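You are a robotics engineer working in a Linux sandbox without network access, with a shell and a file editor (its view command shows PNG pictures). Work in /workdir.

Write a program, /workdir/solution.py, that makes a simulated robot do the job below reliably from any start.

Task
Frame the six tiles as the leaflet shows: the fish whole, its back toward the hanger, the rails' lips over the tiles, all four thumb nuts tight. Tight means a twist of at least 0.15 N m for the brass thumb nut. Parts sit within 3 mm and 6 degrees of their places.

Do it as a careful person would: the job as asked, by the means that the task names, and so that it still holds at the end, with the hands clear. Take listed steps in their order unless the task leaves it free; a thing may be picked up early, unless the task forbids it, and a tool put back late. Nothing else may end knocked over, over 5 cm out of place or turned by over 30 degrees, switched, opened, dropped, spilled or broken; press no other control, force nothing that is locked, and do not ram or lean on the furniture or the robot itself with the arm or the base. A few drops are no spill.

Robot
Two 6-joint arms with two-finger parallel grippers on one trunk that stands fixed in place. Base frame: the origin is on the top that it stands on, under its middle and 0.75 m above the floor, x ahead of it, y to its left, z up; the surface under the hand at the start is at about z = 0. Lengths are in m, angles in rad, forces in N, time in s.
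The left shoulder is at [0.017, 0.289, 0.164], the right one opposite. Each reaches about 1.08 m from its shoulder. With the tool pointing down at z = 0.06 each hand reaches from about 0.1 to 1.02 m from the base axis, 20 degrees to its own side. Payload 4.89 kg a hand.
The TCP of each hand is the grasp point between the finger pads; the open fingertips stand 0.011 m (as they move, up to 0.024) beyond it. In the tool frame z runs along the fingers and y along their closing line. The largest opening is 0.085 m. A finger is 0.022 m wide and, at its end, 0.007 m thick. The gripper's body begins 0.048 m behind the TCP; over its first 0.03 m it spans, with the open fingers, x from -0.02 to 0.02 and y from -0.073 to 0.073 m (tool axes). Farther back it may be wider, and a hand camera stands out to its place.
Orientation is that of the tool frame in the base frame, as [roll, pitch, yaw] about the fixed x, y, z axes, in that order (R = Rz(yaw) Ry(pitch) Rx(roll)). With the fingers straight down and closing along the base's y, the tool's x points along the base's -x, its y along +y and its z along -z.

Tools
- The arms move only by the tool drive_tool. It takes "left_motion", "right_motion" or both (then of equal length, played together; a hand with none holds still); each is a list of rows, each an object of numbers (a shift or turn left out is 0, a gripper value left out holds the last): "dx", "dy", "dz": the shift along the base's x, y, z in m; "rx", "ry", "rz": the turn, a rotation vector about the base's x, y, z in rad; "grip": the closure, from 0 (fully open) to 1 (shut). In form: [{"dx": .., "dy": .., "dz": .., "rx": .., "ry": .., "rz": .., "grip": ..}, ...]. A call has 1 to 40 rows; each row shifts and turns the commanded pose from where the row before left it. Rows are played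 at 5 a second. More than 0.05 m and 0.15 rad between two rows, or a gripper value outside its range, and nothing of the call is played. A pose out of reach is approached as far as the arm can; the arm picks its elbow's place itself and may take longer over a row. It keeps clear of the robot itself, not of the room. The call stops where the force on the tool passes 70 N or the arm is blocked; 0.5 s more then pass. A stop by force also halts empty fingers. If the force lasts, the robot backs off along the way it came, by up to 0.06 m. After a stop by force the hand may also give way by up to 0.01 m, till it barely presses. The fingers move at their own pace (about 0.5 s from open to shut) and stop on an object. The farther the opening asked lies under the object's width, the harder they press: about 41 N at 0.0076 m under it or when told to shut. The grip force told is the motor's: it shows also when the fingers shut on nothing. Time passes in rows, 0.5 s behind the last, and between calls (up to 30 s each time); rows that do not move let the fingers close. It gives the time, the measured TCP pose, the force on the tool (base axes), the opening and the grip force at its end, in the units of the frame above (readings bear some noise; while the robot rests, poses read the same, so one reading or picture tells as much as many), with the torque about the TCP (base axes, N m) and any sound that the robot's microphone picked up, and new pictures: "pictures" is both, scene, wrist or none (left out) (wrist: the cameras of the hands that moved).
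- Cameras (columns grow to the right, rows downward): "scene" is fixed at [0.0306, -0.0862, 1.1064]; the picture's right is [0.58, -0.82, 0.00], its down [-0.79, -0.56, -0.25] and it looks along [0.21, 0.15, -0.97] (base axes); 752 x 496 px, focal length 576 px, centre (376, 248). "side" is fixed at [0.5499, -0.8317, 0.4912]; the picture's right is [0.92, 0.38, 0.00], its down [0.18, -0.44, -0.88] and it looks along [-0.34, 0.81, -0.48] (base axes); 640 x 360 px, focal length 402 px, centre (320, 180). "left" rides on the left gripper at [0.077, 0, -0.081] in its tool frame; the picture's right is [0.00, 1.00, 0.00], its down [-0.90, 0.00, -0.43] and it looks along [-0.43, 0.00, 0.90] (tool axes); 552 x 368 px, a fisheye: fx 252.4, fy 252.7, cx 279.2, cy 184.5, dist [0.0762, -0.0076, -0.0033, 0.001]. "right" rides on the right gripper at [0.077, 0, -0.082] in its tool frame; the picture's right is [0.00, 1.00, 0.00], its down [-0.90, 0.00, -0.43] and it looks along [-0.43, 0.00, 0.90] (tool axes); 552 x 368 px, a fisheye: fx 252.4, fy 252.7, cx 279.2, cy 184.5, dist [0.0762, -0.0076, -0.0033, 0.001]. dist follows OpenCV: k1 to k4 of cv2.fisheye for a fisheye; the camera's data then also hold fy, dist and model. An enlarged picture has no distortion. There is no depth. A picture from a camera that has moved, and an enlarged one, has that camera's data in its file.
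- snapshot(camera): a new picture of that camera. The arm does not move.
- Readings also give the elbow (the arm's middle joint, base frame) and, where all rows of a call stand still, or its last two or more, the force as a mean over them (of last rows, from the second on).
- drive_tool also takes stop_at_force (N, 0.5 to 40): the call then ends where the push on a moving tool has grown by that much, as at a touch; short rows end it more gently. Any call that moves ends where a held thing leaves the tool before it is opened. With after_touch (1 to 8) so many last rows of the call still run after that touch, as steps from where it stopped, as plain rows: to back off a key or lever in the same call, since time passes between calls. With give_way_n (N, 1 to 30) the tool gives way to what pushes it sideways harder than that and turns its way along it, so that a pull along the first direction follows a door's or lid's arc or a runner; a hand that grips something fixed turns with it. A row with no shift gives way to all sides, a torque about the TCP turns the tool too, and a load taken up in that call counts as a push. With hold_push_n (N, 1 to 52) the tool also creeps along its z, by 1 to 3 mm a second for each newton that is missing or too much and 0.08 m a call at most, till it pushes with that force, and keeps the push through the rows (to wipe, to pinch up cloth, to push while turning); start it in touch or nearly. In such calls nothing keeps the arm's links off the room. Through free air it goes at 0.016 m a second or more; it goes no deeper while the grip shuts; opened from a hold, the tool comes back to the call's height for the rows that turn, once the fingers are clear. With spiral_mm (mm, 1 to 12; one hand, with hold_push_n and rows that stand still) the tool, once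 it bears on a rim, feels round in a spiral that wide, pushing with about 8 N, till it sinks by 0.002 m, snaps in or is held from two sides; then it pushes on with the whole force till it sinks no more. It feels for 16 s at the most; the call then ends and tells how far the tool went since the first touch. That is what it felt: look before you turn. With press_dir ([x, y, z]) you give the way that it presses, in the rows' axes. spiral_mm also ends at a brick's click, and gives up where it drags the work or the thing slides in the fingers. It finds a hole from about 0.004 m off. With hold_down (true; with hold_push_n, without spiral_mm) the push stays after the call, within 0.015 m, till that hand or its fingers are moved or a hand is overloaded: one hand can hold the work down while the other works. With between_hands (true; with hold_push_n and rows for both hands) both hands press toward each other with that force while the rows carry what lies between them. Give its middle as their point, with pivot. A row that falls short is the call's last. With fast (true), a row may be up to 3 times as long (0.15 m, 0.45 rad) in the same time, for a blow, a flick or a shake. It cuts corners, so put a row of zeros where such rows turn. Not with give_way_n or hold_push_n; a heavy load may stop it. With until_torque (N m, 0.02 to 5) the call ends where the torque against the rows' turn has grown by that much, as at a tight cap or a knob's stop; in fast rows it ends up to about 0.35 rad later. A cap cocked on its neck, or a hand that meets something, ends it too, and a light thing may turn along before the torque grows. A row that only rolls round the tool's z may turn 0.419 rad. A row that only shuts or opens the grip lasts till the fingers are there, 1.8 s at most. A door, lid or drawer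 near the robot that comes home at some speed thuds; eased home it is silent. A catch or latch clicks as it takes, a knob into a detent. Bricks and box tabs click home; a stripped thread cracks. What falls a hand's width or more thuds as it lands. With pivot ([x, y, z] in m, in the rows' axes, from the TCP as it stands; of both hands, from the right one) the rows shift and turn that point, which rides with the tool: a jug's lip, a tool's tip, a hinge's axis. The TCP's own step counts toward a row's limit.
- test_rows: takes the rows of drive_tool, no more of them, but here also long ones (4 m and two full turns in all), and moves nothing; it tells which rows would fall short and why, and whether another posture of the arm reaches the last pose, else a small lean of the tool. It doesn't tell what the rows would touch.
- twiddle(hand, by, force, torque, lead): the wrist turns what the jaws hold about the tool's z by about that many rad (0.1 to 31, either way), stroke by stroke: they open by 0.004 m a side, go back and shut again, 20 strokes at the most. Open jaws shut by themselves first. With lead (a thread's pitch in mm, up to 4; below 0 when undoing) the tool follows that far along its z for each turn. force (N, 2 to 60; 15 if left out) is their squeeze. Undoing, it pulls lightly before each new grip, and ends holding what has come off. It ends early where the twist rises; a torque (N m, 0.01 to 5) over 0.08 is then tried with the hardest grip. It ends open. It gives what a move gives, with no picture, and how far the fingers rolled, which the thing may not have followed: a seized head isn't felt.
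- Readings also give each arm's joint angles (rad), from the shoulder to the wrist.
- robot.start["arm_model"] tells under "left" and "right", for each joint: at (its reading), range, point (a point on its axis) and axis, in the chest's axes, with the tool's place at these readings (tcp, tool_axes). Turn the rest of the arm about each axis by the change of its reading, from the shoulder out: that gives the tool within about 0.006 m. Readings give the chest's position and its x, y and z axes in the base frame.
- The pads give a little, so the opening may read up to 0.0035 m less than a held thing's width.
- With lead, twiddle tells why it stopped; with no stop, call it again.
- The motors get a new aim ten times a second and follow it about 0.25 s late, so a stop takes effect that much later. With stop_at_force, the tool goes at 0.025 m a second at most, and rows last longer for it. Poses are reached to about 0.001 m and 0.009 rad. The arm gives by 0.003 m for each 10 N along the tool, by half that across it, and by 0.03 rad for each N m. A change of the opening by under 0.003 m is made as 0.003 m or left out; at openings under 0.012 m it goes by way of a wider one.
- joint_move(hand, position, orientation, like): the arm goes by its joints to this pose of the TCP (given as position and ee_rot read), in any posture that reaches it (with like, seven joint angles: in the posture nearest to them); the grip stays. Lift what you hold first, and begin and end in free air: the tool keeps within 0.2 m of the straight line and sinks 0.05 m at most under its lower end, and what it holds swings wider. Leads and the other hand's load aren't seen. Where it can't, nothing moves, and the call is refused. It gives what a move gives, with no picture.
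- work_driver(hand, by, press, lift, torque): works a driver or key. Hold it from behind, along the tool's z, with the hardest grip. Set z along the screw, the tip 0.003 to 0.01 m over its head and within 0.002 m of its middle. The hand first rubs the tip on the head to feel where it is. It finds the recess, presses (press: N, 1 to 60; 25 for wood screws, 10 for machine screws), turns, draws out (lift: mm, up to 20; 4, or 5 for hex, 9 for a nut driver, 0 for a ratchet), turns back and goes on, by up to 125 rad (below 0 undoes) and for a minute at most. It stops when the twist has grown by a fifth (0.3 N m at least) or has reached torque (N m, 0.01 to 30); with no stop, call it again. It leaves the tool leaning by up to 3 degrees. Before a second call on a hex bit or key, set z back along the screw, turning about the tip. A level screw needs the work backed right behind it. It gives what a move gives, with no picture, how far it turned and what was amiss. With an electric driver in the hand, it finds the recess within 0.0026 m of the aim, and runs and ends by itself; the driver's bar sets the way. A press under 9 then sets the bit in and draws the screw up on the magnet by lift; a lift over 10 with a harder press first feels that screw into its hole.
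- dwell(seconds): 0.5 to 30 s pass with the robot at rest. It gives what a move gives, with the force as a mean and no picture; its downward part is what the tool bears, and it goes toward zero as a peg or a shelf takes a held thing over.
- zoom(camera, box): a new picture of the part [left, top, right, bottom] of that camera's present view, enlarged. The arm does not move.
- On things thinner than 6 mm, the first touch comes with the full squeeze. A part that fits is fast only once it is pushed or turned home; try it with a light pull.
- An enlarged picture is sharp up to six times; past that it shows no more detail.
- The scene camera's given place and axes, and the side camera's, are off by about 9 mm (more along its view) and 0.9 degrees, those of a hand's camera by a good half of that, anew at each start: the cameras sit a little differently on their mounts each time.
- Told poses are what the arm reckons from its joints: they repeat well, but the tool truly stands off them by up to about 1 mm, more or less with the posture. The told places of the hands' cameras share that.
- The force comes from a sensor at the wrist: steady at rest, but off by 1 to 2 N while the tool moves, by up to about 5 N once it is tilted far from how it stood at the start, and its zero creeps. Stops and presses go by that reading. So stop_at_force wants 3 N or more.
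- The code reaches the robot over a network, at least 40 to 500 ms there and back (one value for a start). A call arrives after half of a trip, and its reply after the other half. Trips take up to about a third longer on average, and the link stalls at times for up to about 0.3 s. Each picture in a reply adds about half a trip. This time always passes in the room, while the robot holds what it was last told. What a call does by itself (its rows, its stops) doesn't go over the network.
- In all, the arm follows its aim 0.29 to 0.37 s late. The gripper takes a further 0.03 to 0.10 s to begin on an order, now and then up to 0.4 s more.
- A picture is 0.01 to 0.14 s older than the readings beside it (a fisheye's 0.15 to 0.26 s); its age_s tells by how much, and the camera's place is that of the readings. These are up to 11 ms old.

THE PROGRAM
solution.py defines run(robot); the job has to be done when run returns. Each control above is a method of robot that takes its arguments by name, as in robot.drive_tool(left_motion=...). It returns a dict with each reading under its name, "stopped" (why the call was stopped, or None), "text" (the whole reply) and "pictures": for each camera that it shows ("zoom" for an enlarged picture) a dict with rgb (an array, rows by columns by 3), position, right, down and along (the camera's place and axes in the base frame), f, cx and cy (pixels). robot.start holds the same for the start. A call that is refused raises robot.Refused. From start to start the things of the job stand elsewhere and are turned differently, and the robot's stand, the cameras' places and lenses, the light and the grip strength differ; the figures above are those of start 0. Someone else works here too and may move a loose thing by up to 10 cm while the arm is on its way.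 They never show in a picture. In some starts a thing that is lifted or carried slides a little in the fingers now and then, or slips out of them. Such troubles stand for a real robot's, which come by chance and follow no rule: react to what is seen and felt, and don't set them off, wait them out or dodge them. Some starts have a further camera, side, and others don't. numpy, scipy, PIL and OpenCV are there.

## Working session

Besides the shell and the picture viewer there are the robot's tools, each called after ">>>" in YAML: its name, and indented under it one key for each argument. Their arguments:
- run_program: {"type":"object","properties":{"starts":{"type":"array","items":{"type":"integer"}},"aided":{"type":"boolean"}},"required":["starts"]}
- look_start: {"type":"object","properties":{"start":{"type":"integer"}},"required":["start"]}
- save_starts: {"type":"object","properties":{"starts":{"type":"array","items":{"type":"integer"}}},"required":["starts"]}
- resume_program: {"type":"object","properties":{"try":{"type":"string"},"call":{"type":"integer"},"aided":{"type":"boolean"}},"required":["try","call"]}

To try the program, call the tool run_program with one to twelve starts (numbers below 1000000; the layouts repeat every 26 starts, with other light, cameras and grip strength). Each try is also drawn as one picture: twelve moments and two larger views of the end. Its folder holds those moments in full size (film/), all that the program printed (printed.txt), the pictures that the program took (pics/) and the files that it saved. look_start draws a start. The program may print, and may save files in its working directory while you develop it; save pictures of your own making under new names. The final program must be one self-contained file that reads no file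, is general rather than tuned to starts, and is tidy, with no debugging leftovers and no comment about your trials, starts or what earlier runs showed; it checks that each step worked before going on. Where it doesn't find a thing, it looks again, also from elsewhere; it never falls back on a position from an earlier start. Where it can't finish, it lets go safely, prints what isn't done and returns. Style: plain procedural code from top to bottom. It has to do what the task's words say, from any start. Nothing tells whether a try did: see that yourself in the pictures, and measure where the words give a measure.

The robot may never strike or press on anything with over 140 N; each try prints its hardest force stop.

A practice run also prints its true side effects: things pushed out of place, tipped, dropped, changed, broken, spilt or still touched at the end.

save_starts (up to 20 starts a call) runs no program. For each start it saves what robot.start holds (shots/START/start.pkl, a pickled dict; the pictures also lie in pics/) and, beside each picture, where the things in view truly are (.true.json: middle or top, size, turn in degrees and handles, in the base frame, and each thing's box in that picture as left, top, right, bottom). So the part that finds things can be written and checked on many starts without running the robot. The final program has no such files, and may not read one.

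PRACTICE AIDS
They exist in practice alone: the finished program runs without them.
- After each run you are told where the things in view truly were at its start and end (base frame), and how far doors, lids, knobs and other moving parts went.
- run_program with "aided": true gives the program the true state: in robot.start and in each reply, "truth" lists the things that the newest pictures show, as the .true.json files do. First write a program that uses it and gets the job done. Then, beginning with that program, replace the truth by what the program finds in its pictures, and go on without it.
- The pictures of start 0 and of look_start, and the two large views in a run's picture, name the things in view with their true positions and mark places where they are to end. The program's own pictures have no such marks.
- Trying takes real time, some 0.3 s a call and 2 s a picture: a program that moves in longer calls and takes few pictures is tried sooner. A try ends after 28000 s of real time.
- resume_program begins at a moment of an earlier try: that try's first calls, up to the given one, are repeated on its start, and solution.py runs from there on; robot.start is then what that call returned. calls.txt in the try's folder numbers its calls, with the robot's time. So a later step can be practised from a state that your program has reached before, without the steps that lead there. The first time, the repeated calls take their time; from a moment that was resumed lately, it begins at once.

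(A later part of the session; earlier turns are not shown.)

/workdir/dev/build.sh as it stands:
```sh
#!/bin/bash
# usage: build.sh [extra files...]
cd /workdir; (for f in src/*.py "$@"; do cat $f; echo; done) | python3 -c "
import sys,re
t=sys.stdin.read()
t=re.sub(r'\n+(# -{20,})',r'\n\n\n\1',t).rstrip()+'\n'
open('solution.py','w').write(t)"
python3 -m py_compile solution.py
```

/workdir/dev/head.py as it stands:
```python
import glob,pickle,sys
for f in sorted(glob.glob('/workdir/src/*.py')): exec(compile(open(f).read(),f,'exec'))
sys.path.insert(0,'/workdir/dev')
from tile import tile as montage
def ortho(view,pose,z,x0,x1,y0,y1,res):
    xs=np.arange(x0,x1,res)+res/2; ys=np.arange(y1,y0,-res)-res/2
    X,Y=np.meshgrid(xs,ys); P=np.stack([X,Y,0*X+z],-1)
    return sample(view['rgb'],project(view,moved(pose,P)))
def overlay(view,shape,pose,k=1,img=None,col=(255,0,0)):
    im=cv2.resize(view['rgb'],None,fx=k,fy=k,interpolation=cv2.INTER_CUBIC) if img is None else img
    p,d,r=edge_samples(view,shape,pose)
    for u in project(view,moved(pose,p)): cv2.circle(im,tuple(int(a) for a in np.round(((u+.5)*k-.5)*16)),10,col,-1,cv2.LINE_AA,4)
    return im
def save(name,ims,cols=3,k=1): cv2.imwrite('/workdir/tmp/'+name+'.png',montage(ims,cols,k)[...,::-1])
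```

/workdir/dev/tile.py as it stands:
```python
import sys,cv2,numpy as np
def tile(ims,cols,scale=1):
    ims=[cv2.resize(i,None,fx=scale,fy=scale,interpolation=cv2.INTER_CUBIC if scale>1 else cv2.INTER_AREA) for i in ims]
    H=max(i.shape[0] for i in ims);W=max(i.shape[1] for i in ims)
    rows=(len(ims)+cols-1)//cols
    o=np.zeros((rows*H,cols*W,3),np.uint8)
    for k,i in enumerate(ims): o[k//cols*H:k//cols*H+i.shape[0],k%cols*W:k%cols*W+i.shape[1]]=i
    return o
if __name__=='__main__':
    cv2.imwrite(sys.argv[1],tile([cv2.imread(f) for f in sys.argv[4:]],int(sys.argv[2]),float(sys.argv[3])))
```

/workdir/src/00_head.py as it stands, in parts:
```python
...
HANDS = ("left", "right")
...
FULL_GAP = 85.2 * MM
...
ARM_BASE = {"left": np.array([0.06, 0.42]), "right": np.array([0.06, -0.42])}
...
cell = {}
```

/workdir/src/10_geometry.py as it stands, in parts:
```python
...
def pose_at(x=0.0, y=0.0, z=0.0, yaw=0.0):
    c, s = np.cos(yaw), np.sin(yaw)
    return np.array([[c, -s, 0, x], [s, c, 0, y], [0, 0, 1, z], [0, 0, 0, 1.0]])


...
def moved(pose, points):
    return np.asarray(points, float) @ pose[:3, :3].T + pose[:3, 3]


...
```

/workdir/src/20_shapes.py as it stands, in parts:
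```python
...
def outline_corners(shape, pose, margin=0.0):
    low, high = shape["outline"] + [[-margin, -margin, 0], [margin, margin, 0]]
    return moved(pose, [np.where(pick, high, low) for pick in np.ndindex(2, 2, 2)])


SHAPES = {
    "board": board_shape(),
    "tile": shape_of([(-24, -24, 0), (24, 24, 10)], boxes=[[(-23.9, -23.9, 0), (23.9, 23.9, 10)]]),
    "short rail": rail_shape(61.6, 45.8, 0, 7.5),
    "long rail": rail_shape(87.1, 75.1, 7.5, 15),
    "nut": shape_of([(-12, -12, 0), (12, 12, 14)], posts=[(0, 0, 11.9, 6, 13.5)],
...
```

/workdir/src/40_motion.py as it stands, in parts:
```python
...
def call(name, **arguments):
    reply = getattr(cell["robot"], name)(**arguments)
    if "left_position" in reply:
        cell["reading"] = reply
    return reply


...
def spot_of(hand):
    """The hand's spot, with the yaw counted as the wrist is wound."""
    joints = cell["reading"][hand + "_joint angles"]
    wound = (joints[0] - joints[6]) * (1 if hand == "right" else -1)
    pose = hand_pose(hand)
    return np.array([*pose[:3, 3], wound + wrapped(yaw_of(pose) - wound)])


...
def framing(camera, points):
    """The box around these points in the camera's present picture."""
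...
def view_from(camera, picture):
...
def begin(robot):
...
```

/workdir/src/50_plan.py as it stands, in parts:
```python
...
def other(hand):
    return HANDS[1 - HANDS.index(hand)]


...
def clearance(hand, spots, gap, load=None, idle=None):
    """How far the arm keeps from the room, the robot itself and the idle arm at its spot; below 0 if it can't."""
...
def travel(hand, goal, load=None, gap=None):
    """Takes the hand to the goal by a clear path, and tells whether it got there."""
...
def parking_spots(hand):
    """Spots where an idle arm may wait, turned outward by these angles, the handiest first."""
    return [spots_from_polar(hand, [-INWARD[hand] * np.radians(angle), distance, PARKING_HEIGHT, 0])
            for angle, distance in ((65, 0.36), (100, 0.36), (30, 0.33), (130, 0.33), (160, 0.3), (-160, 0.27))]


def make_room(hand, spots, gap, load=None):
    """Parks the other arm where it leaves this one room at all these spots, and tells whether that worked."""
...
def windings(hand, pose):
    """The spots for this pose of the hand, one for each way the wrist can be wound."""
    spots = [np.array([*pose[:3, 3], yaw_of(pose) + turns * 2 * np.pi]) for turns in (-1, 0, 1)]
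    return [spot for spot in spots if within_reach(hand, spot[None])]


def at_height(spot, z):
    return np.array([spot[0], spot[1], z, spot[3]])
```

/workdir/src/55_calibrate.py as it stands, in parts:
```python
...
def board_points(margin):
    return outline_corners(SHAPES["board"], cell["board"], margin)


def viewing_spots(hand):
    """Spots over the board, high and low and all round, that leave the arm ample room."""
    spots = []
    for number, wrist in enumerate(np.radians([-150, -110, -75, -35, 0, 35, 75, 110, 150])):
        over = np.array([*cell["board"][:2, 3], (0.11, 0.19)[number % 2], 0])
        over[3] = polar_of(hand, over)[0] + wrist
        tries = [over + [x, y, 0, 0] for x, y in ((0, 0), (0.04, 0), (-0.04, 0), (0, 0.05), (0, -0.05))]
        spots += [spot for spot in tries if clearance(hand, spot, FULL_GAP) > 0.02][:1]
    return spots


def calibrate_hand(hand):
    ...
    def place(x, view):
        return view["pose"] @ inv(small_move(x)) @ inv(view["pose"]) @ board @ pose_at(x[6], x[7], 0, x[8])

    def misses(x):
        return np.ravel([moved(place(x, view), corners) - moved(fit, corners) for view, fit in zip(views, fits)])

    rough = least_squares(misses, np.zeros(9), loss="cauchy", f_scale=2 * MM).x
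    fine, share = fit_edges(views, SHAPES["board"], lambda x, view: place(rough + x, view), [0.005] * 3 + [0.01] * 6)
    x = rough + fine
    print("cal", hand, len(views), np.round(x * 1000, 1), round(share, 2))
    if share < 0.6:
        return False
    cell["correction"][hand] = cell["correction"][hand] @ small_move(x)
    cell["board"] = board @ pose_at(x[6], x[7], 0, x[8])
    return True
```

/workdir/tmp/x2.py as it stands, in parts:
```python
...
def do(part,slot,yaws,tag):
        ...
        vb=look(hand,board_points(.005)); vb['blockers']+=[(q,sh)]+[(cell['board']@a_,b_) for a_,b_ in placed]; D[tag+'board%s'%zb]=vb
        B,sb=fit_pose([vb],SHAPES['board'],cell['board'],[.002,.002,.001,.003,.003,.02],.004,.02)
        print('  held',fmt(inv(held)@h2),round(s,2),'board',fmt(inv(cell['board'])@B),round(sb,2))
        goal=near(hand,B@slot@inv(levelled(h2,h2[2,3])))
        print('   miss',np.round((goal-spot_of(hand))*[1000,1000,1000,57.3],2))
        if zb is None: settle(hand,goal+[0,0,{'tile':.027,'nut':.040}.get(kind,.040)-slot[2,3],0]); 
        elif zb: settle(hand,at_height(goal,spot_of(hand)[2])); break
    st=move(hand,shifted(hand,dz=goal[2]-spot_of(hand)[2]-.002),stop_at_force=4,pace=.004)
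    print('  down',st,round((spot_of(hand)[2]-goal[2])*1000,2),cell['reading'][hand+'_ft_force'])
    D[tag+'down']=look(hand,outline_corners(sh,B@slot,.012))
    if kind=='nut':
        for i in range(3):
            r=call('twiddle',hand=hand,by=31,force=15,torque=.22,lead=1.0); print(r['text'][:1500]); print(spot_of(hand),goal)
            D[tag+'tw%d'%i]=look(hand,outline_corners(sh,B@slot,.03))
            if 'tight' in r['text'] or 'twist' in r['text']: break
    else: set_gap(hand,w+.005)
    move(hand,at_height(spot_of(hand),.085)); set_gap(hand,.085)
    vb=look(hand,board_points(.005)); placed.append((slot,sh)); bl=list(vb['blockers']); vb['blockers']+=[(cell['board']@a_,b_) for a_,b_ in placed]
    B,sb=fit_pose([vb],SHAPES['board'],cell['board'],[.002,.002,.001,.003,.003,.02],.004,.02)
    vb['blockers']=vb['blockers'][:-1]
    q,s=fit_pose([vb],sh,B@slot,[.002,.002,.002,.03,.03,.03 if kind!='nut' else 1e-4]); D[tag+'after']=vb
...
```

View /workdir/runs/008_start17/film.png

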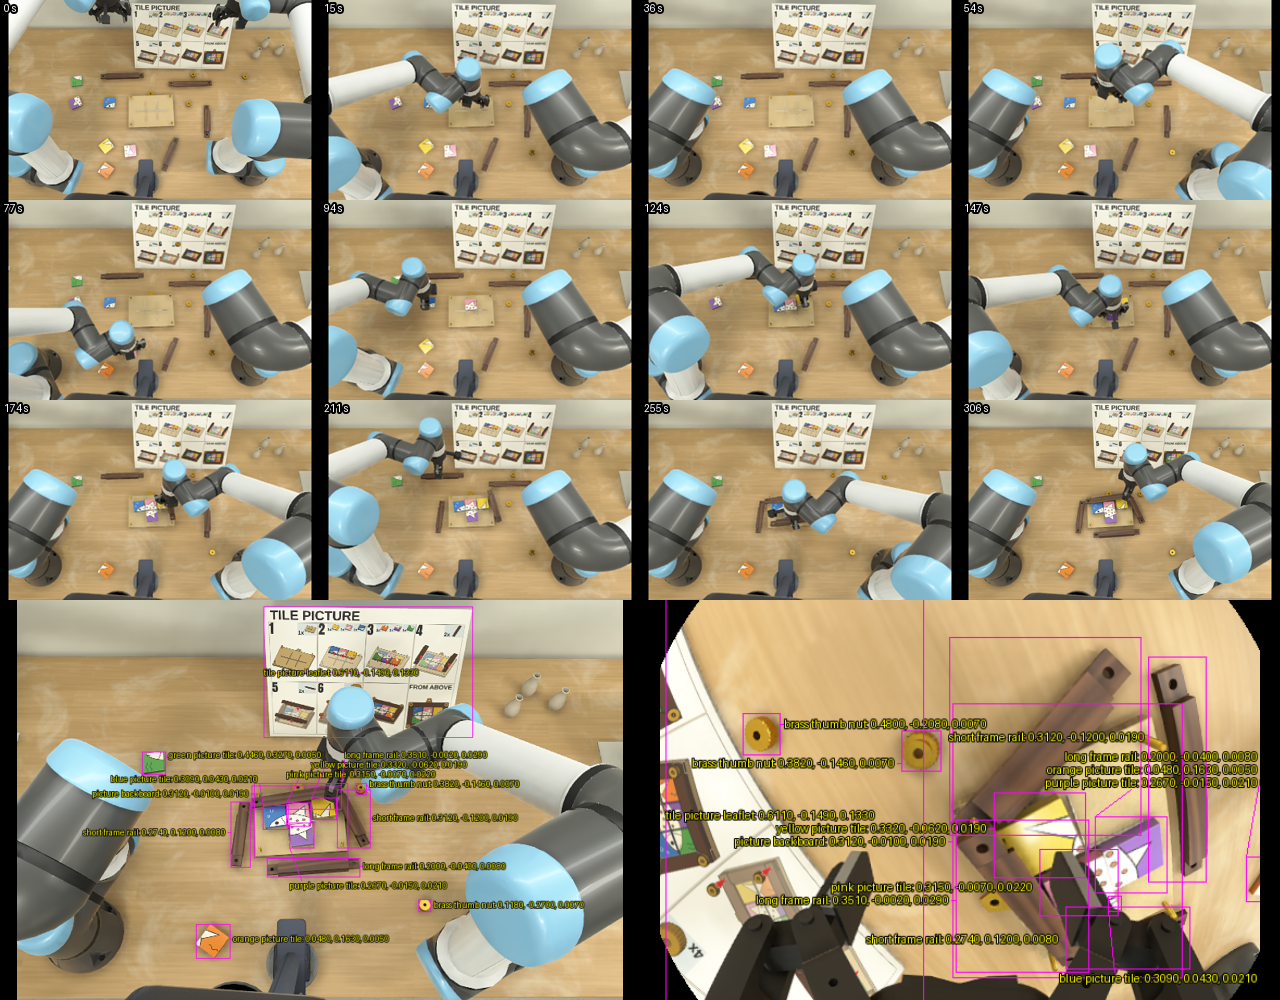

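```bash
cd /workdir && python3 - <<'EOF'
p='src/55_calibrate.py'; t=open(p).read()
t=t.replace('''        tries = [over + [x, y, 0, 0] for x, y in ((0, 0), (0.04, 0), (-0.04, 0), (0, 0.05), (0, -0.05))]
''','''        side = (0.055, 0.055, -0.055, -0.055)[number % 4]
        offsets = [(-0.03, side), (0.02, side), (-0.03, -side), (0.02, -side), (0, 0), (0.05, 0)]
        tries = [np.array([*moved(pose_at(*over), [x, y, 0]), over[3]]) for x, y in offsets]
''')
t=t.replace('''        return np.ravel([moved(place(x, view), corners) - moved(fit, corners) for view, fit in zip(views, fits)])
''','''        gaps = [moved(place(x, view), corners) - moved(fit, corners) for view, fit in zip(views, fits)]
        return np.concatenate([np.ravel(gaps), 0.03 * x[:6]])
''')
t=t.replace('print("cal", hand, len(views), np.round(x * 1000, 1), round(share, 2))','print("cal", hand, len(views), np.round(x * 1000, 1).tolist(), round(share, 2))')
open(p,'w').write(t)
p='tmp/x2.py'; t=open(p).read()
t=t.replace("print('  down',st,","print('  down',bool(st),").replace("print(r['text'][:1500])","print(r['text'][-90:].replace('\\n',' | '),r[hand+'_moment'],r[hand+'_finger_gap'])")
open(p,'w').write(t)
EOF
dev/build.sh tmp/x2.py
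```

```text
(no output)
```

>>> run_program:
  starts: [17]
  aided: true

```text
start 17: the program ran to its end; ended at 300 s after 219 calls; force stops 0; side effects: none; picture: runs/009_start17/film.png
truly, at the start (base frame, m): picture backboard middle [0.312, -0.015, 0.019], turned -88.0 degrees; blue picture tile middle [0.342, 0.17, 0.005], turned -92.0 degrees; pink picture tile middle [0.126, 0.069, 0.005], turned -173.0 degrees; yellow picture tile middle [0.146, 0.169, 0.005], turned 41.0 degrees; green picture tile middle [0.446, 0.327, 0.005], turned -80.0 degrees; purple picture tile middle [0.34, 0.32, 0.005], turned -154.0 degrees; orange picture tile middle [0.048, 0.163, 0.005], turned -34.0 degrees; short frame rail middle [0.115, -0.094, 0.008], turned -23.0 degrees; long frame rail middle [0.474, 0.119, 0.008], turned -88.0 degrees; short frame rail middle [0.257, -0.259, 0.008], turned 177.0 degrees; long frame rail middle [0.432, -0.193, 0.008], turned 92.0 degrees; brass thumb nut middle [0.333, -0.182, 0.007], turned -151.0 degrees; brass thumb nut middle [0.118, -0.27, 0.007], turned 179.0 degrees; brass thumb nut middle [0.469, -0.448, 0.007], turned 45.0 degrees; brass thumb nut middle [0.48, -0.208, 0.007], turned -73.0 degrees; tile picture leaflet middle [0.611, -0.149, 0.133], turned -91.0 degrees
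truly, at the end (base frame, m): picture backboard middle [0.312, -0.015, 0.019], turned -88.0 degrees; blue picture tile middle [0.324, 0.037, 0.019], turned -88.0 degrees; pink picture tile middle [0.326, -0.014, 0.019], turned -88.0 degrees; yellow picture tile middle [0.328, -0.066, 0.019], turned -88.0 degrees; green picture tile middle [0.446, 0.327, 0.005], turned -80.0 degrees; purple picture tile middle [0.275, -0.017, 0.019], turned -88.0 degrees; orange picture tile middle [0.048, 0.163, 0.005], turned -34.0 degrees; short frame rail middle [0.304, -0.101, 0.022], turned 2.0 degrees; long frame rail middle [0.361, -0.013, 0.022], turned 92.0 degrees; short frame rail middle [0.29, 0.112, 0.008], turned 179.0 degrees; long frame rail middle [0.231, -0.019, 0.027], turned -90.0 degrees; brass thumb nut middle [0.391, -0.116, 0.007], turned -90.0 degrees; brass thumb nut middle [0.118, -0.27, 0.007], turned 179.0 degrees; brass thumb nut middle [0.469, -0.448, 0.007], turned 45.0 degrees; brass thumb nut middle [0.48, -0.208, 0.007], turned -73.0 degrees; tile picture leaflet middle [0.611, -0.149, 0.133], turned -91.0 degrees
1.04   0.81]
  held [-0.76, 0.56, -0.74, 0.26, 2.29, 0.65] 0.64 board [-2.52, 4.68, 0.37, 0.0, -0.01, 0.84] 0.35
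   miss [  1.05   0.05 -26.11  -0.49]
  down True 21.51 [0.5, 0.1, 1.3]
  after [-0.45, 0.47, -1.42, 0.43, 0.0, 0.46] 0.26 board [1.13, 4.51, -0.54, -0.02, 0.01, -0.07] 0.38
long1 left pre [1.03, -0.63, -0.24, 0.0, -0.06, 0.1] 0.8
  grip None 0.0259 32.2 [0.3, 0.9, 0.0]
  held [-0.68, 0.76, -0.33, -0.07, -0.12, 0.04] 0.91 board [-1.76, 0.18, -0.69, 0.03, -0.02, -0.33] 0.93
   miss [  1.48   1.1  -32.48  -0.73]
  held [-0.73, 0.57, -0.29, -0.01, -0.23, 0.14] 0.89 board [-1.91, 0.68, 0.07, 0.02, -0.01, -0.36] 0.82
   miss [  0.8    0.38 -25.88  -0.22]
  down True 13.58 [-1.2, -0.2, -1.6]
  after [-0.11, -0.17, 0.57, 0.15, -0.36, -0.07] 0.76 board [-1.94, 0.12, -0.31, 0.02, -0.13, -0.22] 0.91
long-1 right pre [-0.47, -0.48, 0.05, 0.01, -0.04, -0.53] 0.53
  grip None 0.0259 33.1 [-0.4, -0.3, 0.5]
  held [-0.47, -0.21, 0.23, 0.08, 2.22, -0.09] 0.47 board [3.85, -1.59, 0.1, 0.01, 0.01, -1.42] 0.42
   miss [ -1.46  -3.26 -33.5   -1.89]
  held [-1.14, -0.26, 1.04, 0.05, 5.85, -0.41] 0.5 board [2.8, -2.06, -0.03, 0.0, 0.0, -1.47] 0.42
   miss [ -0.99   0.87 -27.13   0.41]
  down True 16.23 [0.2, 0.2, 0.5]
  after [-0.49, -0.67, -0.35, 0.12, -0.79, -0.47] 0.29 board [4.45, -1.56, 0.0, 0.0, 0.01, -1.13] 0.47
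nut0 right pre [2.6, 1.22, -0.28, -0.0, 0.01, 0.0] 0.67
  grip None 0.024 32.7 [-0.3, 0.2, 0.4]
  held [-0.86, -1.07, -1.13, 0.14, 2.19, -0.0] 0.68 board [1.03, 4.57, -0.21, 0.0, 0.01, 0.34] 0.36
   miss [  6.28  -1.9  -21.5    0.51]
  held [-0.98, -1.08, -1.1, 0.16, 2.23, -0.0] 0.74 board [1.09, 2.29, -0.16, 0.0, 0.01, 1.21] 0.34
   miss [ -1.31   0.95 -10.48   0.92]
  down True 6.38 [-0.1, 0.3, 1.6]
 0.0], [0.0, 0.0, 1.0]] | fingers rolled: 1.047 | strokes: 1 | stopped: the grip shut on nothing [-0.05, -0.02, 0.0] 0.0
[ 0.3679     -0.1052      0.0617      1.09259265] [ 0.36679493 -0.10564854  0.05821702 -1.00359125]
.0, 0.0, 1.0]] | fingers rolled: 0.0 | strokes: 0 | stopped: the jaws are shut, and hold nothing [-0.05, 0.0, -0.01] 0.0
[ 0.3679     -0.1052      0.0617      1.09259265] [ 0.36679493 -0.10564854  0.05821702 -1.00359125]
.0, 0.0, 1.0]] | fingers rolled: 0.0 | strokes: 0 | stopped: the jaws are shut, and hold nothing [-0.05, -0.05, -0.01] 0.0
[ 0.3679     -0.1052      0.0617      1.09259265] [ 0.36679493 -0.10564854  0.05821702 -1.00359125]
  after [0.74, 0.89, 0.09, -0.25, 0.14, -0.0] 0.36 board [-3.55, 0.39, 0.05, -0.0, -0.0, 0.96] 0.52
```

```bash
cd /workdir && head -c 3800 runs/009_start17/printed.txt; cat > tmp/v.py <<'EOF'
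exec(open('dev/head.py').read())
D=pickle.load(open('runs/009_start17/D.pkl','rb'))
ks=['pinkpre','pinkheldNone','pinkboard0.027','pinkdown','yellowafter','long1pre','long1held0.04','long1board0.04','long1down','long1after','nut0held0.04','nut0down']
save('a',[D[k]['rgb'] for k in ks],4,.8)
EOF
python3 tmp/v.py
```

```text
park True
park True
cal left 7 [-6.5, -3.2, 2.6, 5.5, 0.1, -4.2, 1.3, 6.9, 3.5] 0.88
True
False
pink left pre [0.63, -0.8, -0.55, -0.01, 0.03, -0.56] 0.8
  grip None 0.048 32.6 [0.5, -0.4, 0.0]
  held [-0.88, -0.98, -0.43, 0.21, 0.98, 0.05] 0.93 board [-0.36, -0.7, -0.5, 0.05, -0.16, 0.0] 0.99
   miss [  0.08  -0.23 -38.89   0.04]
  held [-1.1, -0.85, -0.62, 0.1, 0.68, 0.13] 0.83 board [-0.32, -0.71, -0.64, 0.05, -0.19, 0.06] 0.98
   miss [  0.17  -0.14 -13.24   0.08]
  down True -0.46 [-0.5, -0.4, 0.2]
  after [0.19, -0.14, -1.3, 0.19, -0.07, -0.1] 0.95 board [-0.23, -0.82, -0.75, 0.11, -0.25, 0.03] 0.93
blue left pre [-0.88, -1.85, -0.68, -0.01, 0.06, 0.3] 0.81
  grip None 0.048 32.5 [0.5, 0.5, -0.6]
  held [1.13, -0.6, -0.56, 0.04, -0.05, 0.21] 0.98 board [0.11, 0.12, -0.53, -0.01, -0.09, 0.03] 0.97
   miss [  1.68   1.72 -39.17   0.08]
  held [0.49, -0.78, -0.44, 0.12, -0.48, 0.23] 0.85 board [-0.28, 0.03, -0.6, 0.02, -0.04, -0.03] 0.96
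   miss [ 2.200e-01 -1.900e-01 -1.301e+01 -1.000e-02]
  down True -0.49 [0.3, 0.5, -0.4]
  after [0.49, -0.1, -0.99, 0.11, 0.55, -0.11] 0.93 board [-0.01, 0.03, -0.15, 0.04, -0.33, 0.04] 0.87
yellow left pre [-1.16, 0.93, -0.9, -0.01, 0.09, 0.35] 0.75
  grip None 0.048 32.6 [0.2, 0.5, -0.4]
  held [0.99, -0.61, 0.0, 0.06, 1.07, 0.41] 0.65 board [-0.12, 0.03, -1.07, 0.02, -0.24, -0.05] 0.86
   miss [  0.33   2.68 -40.65  -0.4 ]
  held [1.41, -1.24, -0.01, 0.19, -0.65, 0.44] 0.67 board [-0.15, -0.09, -0.55, 0.03, -0.23, -0.05] 0.88
   miss [  0.11   0.43 -11.93   0.03]
  down True 0.03 [1.2, 0.3, 0.2]
  after [0.69, -0.22, -0.89, 0.1, 0.14, -0.63] 0.86 board [0.32, 0.14, -0.7, 0.01, -0.22, -0.07] 0.81
purple left pre [0.38, -2.35, -0.25, -0.0, -0.0, -0.36] 0.79
  grip None 0.048 33.3 [0.3, 0.2, -0.3]
  held [0.86, 0.79, -0.28, -0.7, -0.64, 0.1] 0.71 board [0.45, -0.04, -0.5, 0.06, -0.04, 0.13] 0.93
   miss [ -0.38   0.51 -39.39  -0.13]
  held [0.6, 0.92, 0.23, -0.32, -0.08, 0.08] 0.71 board [0.53, 0.03, -0.56, 0.05, 0.01, 0.0] 0.9
   miss [ -0.52  -0.7  -14.17  -0.3 ]
  down True 0.57 [0.4, -0.1, 0.6]
  after [0.36, 0.32, -1.46, 0.46, -0.19, -0.15] 0.86 board [0.22, 0.25, -0.5, 0.09, -0.01, 0.01] 0.79
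short1 right pre [-4.59, -0.63, -0.44, -0.04, 0.02, 0.54] 0.42
  grip None 0.0259 32.5 [0.3, 0.2, 0.4]
  held [0.31, 0.3, -0.3, 0.16, 2.15, 0.36] 0.55 board [0.55, -4.2, -0.19, -0.01, -0.02, 0.21] 0.41
   miss [ -3.88  -0.47 -31.12   0.09]
  held [0.31, 0.25, -0.38, -0.0, 2.08, 0.38] 0.53 board [1.32, -4.34, -0.12, -0.02, -0.02, -0.05] 0.34
   miss [ -0.27  -0.3  -26.37  -0.18]
  down True -0.93 [0.2, 0.1, 1.1]
  after [0.41, -0.02, -1.33, -0.07, -0.35, -0.41] 0.62 board [0.41, -4.77, -0.99, 0.01, 0.0, 0.21] 0.43
short-1 right pre [-2.74, 1.75, -0.09, -0.02, 0.01, 0.28] 0.36
  grip None 0.0259 32.9 [-0.3, 0.3, 0.7]
  held [-0.73, 0.12, -0.74, 0.46, 2.22, 0.64] 0.66 board [-2.65, 4.57, 0.14, 0.01, -0.01, 1.11] 0.36
   miss [  3.56   2.6  -31.04   0.81]
  held [-0.76, 0.56, -0.74, 0.26, 2.29, 0.65] 0.64 board [-2.52, 4.68, 0.37, 0.0, -0.01, 0.84] 0.35
   miss [  1.05   0.05 -26.11  -0.49]
  down True 21.51 [0.5, 0.1, 1.3]
  after [-0.45, 0.47, -1.42, 0.43, 0.0, 0.46] 0.26 board [1.13, 4.51, -0.54, -0.02, 0.01, -0.07] 0.38
long1 left pre [1.03, -0.63, -0.24, 0.0, -0.06, 0.1] 0.8
  grip None 0.0259 32.2 [0.3, 0.9, 0.0]
  held [-0.68, 0.76, -0.33, -0.07, -0.12, 0.04] 0.91 board [-1.76, 0.18, -0.69, 0.03, -0.02, -0.33] 0.93
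   miss [  1.48   1.1  -32.48  -0.73]
  held [-0.73, 0.57, -0.29, -0.01, -0.23, 0.14] 0.89 board [-1.91, 0.68, 0.07, 0.02, -0.01, -0.36] 0.82
   miss [  0.8    0.38 -25.88  -0.22]
  down True 13.58 [-1.2, -0.2, -1.6]
  after [-0.11, -0.17, 0.57, 0.15, -0.36, -0.07] 0.76 board [-1.94, 0.12, -0.31, 0.02, -0.13, -0.22] 0.91
long-1 right pre [-0.47, -0.48, 0.05, 0.01, -0.04, -0.53] 0.53
  
```

View /workdir/tmp/a.png

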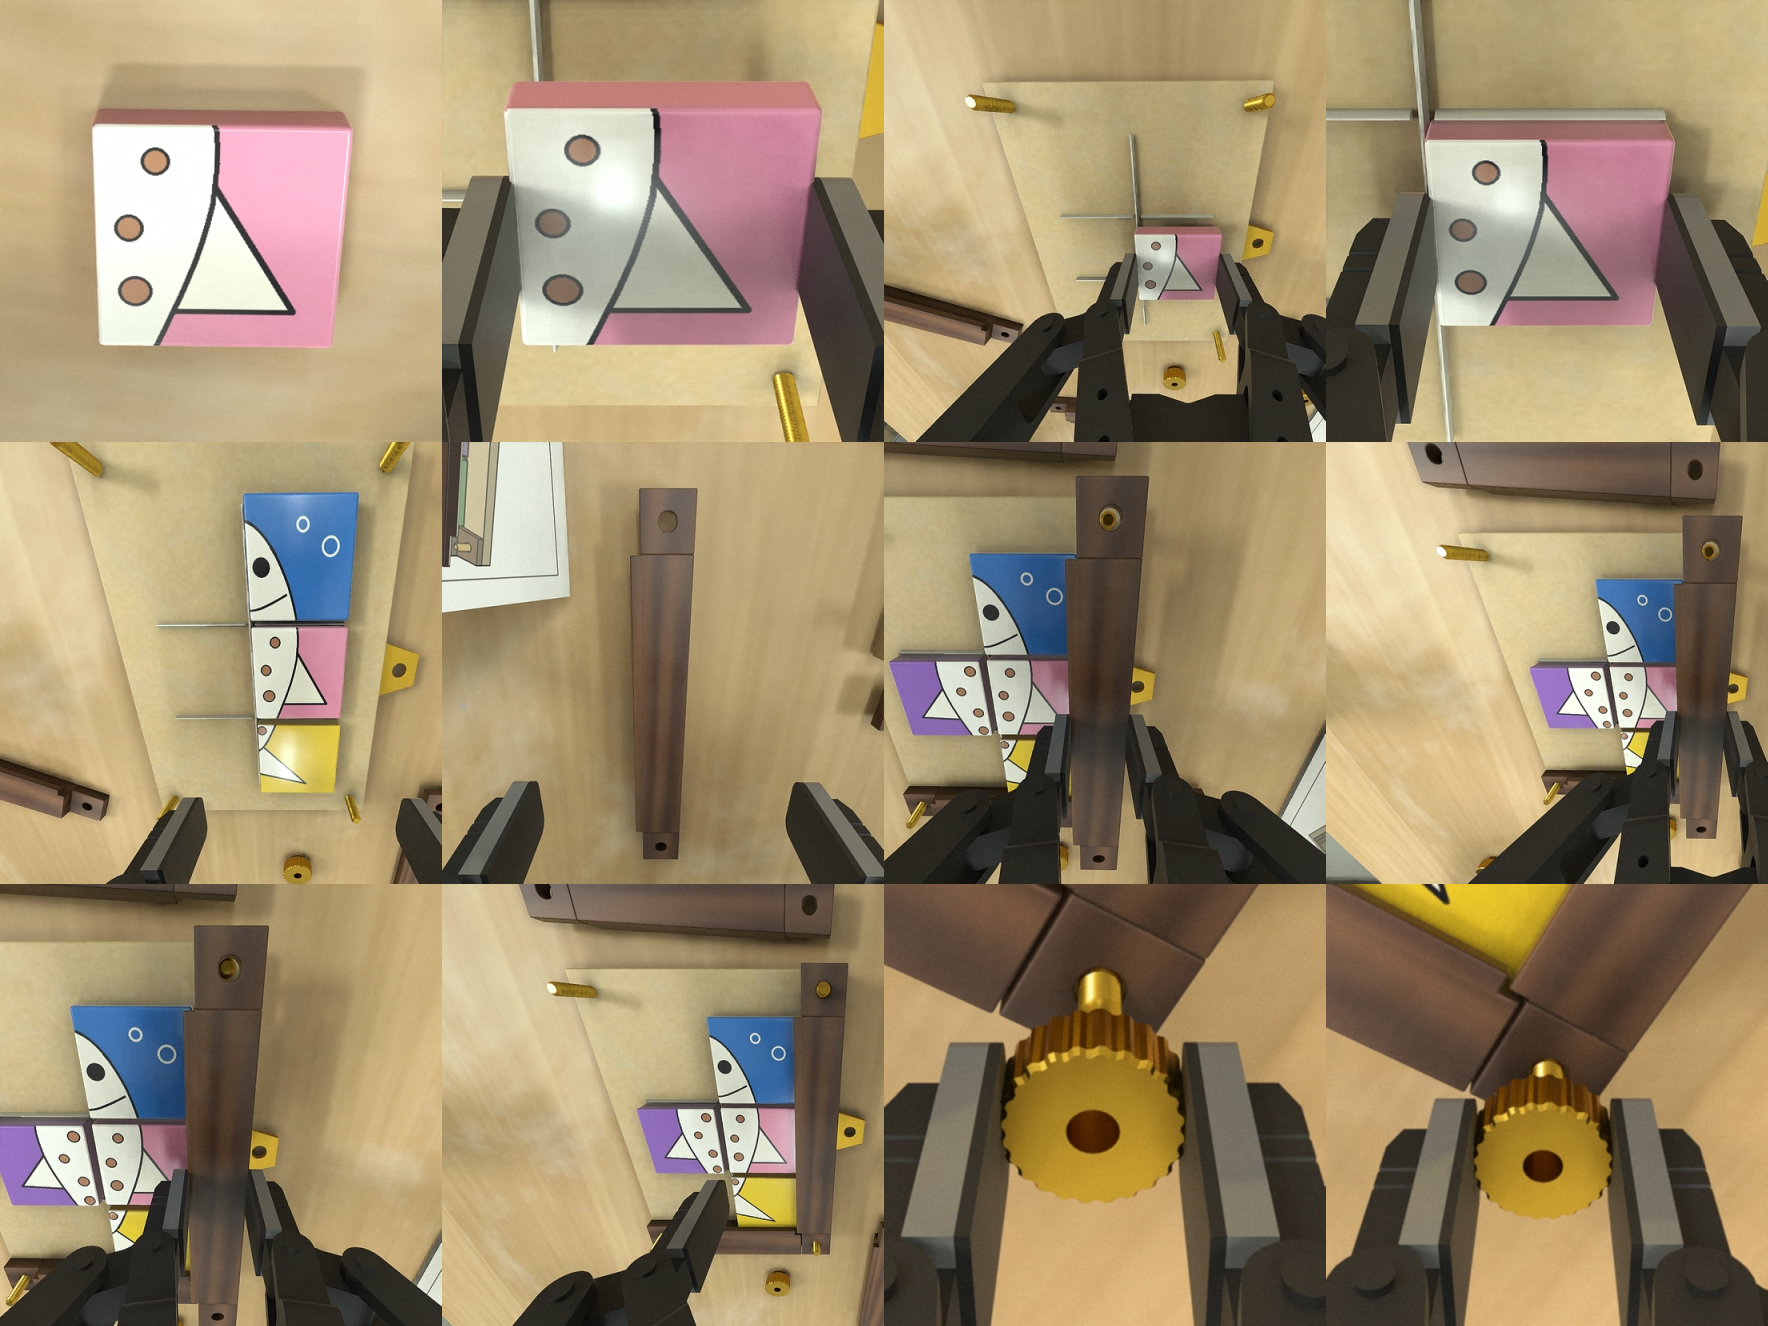

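```bash
cd /workdir && df -h . | tail -1; sed -n 1,80p runs/009_start17/calls.txt | cut -c1-150
```

```text
/dev/vda        252G  1.9G   80G   3% /
1 3.8 s drive_tool
2 6.8 s drive_tool
3 6.8 s snapshot
4 14.6 s drive_tool
5 14.7 s zoom
6 16.7 s drive_tool
7 16.8 s zoom
8 18.7 s drive_tool
9 18.8 s zoom
10 21.0 s drive_tool
11 21.0 s zoom
12 22.9 s drive_tool
13 22.9 s zoom
14 24.8 s drive_tool
15 24.8 s zoom
16 26.9 s drive_tool
17 27.0 s zoom
18 28.8 s drive_tool
19 28.9 s zoom
20 30.9 s drive_tool
21 31.0 s zoom
22 36.0 s drive_tool
23 40.5 s drive_tool
24 40.6 s zoom
25 42.6 s drive_tool
26 42.6 s zoom
27 44.5 s drive_tool
28 44.5 s zoom
29 46.6 s drive_tool
30 46.6 s zoom
31 48.5 s drive_tool
32 48.5 s zoom
33 50.4 s drive_tool
34 50.4 s zoom
35 52.4 s drive_tool
36 52.5 s zoom
37 54.3 s drive_tool
38 54.4 s zoom
39 56.4 s drive_tool
40 56.5 s zoom
41 64.3 s drive_tool
42 71.5 s drive_tool
43 71.6 s zoom
44 73.2 s drive_tool
45 74.8 s drive_tool
46 76.6 s drive_tool
47 80.2 s drive_tool
48 80.2 s zoom
49 80.3 s zoom
50 82.0 s drive_tool
51 82.0 s zoom
52 82.1 s zoom
53 84.0 s drive_tool
54 84.0 s zoom
55 85.2 s drive_tool
56 86.2 s drive_tool
57 87.3 s drive_tool
58 87.4 s zoom
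59 89.2 s drive_tool
60 89.3 s zoom
61 90.3 s drive_tool
62 91.8 s drive_tool
63 93.7 s drive_tool
64 95.6 s drive_tool
65 95.7 s zoom
66 95.8 s zoom
67 97.4 s drive_tool
68 98.5 s drive_tool
69 98.6 s zoom
70 98.7 s zoom
71 100.5 s drive_tool
72 100.6 s zoom
73 101.8 s drive_tool
74 102.7 s drive_tool
75 104.1 s drive_tool
76 104.1 s zoom
77 108.7 s drive_tool
78 108.7 s zoom
79 109.7 s drive_tool
80 110.9 s drive_tool
```

```bash
cd /workdir && cat > dev/collect.py <<'EOF'
import pickle
def truth_list(T):
    out=[]
    for t in T:
        p=pose_at(t['centre'][0],t['centre'][1],0,np.radians(t['yaw'])); n=t['name']
        if 'backboard' in n: out.append(dict(kind='board',colour=None,pose=p@pose_at(0,-.011)))
        elif 'tile picture leaflet' in n: out.append(dict(kind='leaflet',colour=None,pose=p@pose_at(0,-.0965)))
        elif 'picture tile' in n: out.append(dict(kind='tile',colour=n.split()[0],pose=p))
        elif 'frame rail' in n: out.append(dict(kind=n.split()[0]+' rail',colour=None,pose=p@pose_at(0,-.002)))
        elif 'thumb nut' in n: out.append(dict(kind='nut',colour=None,pose=p))
    return out
D=[]
def shot(tag,camera,points=None,box=None):
    if points is not None: box=framing(camera,points)
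    r=call('snapshot',camera=camera) if box is None else call('zoom',camera=camera,box=box)
    pic=r['pictures'][camera if box is None else 'zoom']
    v=view_from(camera,pic); v.pop('log'); v.update(tag=tag,camera=camera,truth=truth_list(r.get('truth',[])),spots={h:spot_of(h) for h in HANDS}); D.append(v); return v
def run(robot):
  try:
    begin(robot); T=truth_list(robot.start['truth'])
    cell['leaflet']=[t for t in T if t['kind']=='leaflet'][0]['pose']
    shot('start','scene')
    for h in HANDS:
        if not travel(h,parking_spots(h)[0]): print('park failed',h,spot_of(h),clearance(h,spot_of(h),FULL_GAP,None,spot_of(other(h))))
    T=shot('parked','scene')['truth']
    cell['board']=[t for t in T if t['kind']=='board'][0]['pose']
    for x0,x1 in ((-.06,.32),(.24,.62)):
        for y0,y1 in ((-.58,-.12),(-.23,.23),(.12,.58)):
            shot('zoom','scene',np.array([[x,y,0] for x in (x0,x1) for y in (y0,y1)]))
    for h in HANDS:
        S=viewing_spots(h); ok=make_room(h,np.array(S),FULL_GAP); n=0
        for s in S:
            if travel(h,s): shot('cal',h,board_points(.035)); n+=1
        print('cal',h,len(S),ok,n)
    T=[t for t in T if t['kind'] not in('board','leaflet')]
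    todo=[]
    for t in T:
        opts=[]
        for h in HANDS:
            for yaw in {'tile':(0,90,180,270),'nut':range(0,360,45)}.get(t['kind'],(0,180)):
                for a in windings(h,t['pose']@pose_at(0,0,.028,np.radians(yaw))):
                    opts.append((min(clearance(h,np.array([a,at_height(a,.085)]),.06),.04)-.02*np.linalg.norm(a[:2]-ARM_BASE[h])-.002*abs(a[3]),h,a))
        todo.append((*max(opts,key=lambda o:o[0]),t))
    for r,h,a,t in sorted(todo,key=lambda o:o[1],reverse=True):
        a=at_height(a,.085)
        if r<0: print('tight',t['kind'],round(r,3),t['pose'][:2,3])
        if not (make_room(h,a[None],.06) and travel(h,a,gap=.06)): print('no way',h,t['kind'],a,spot_of(h)); continue
        shot('part',h,outline_corners(SHAPES[t['kind']],t['pose'],.03))['target']=t
        if t['kind']!='tile' or t['colour'] in('pink','green'): shot('wide',h)
    print(len(T),'parts')
  finally:
    pickle.dump(D,open('D.pkl','wb'))
EOF
dev/build.sh dev/collect.py
```

```text
(no output)
```

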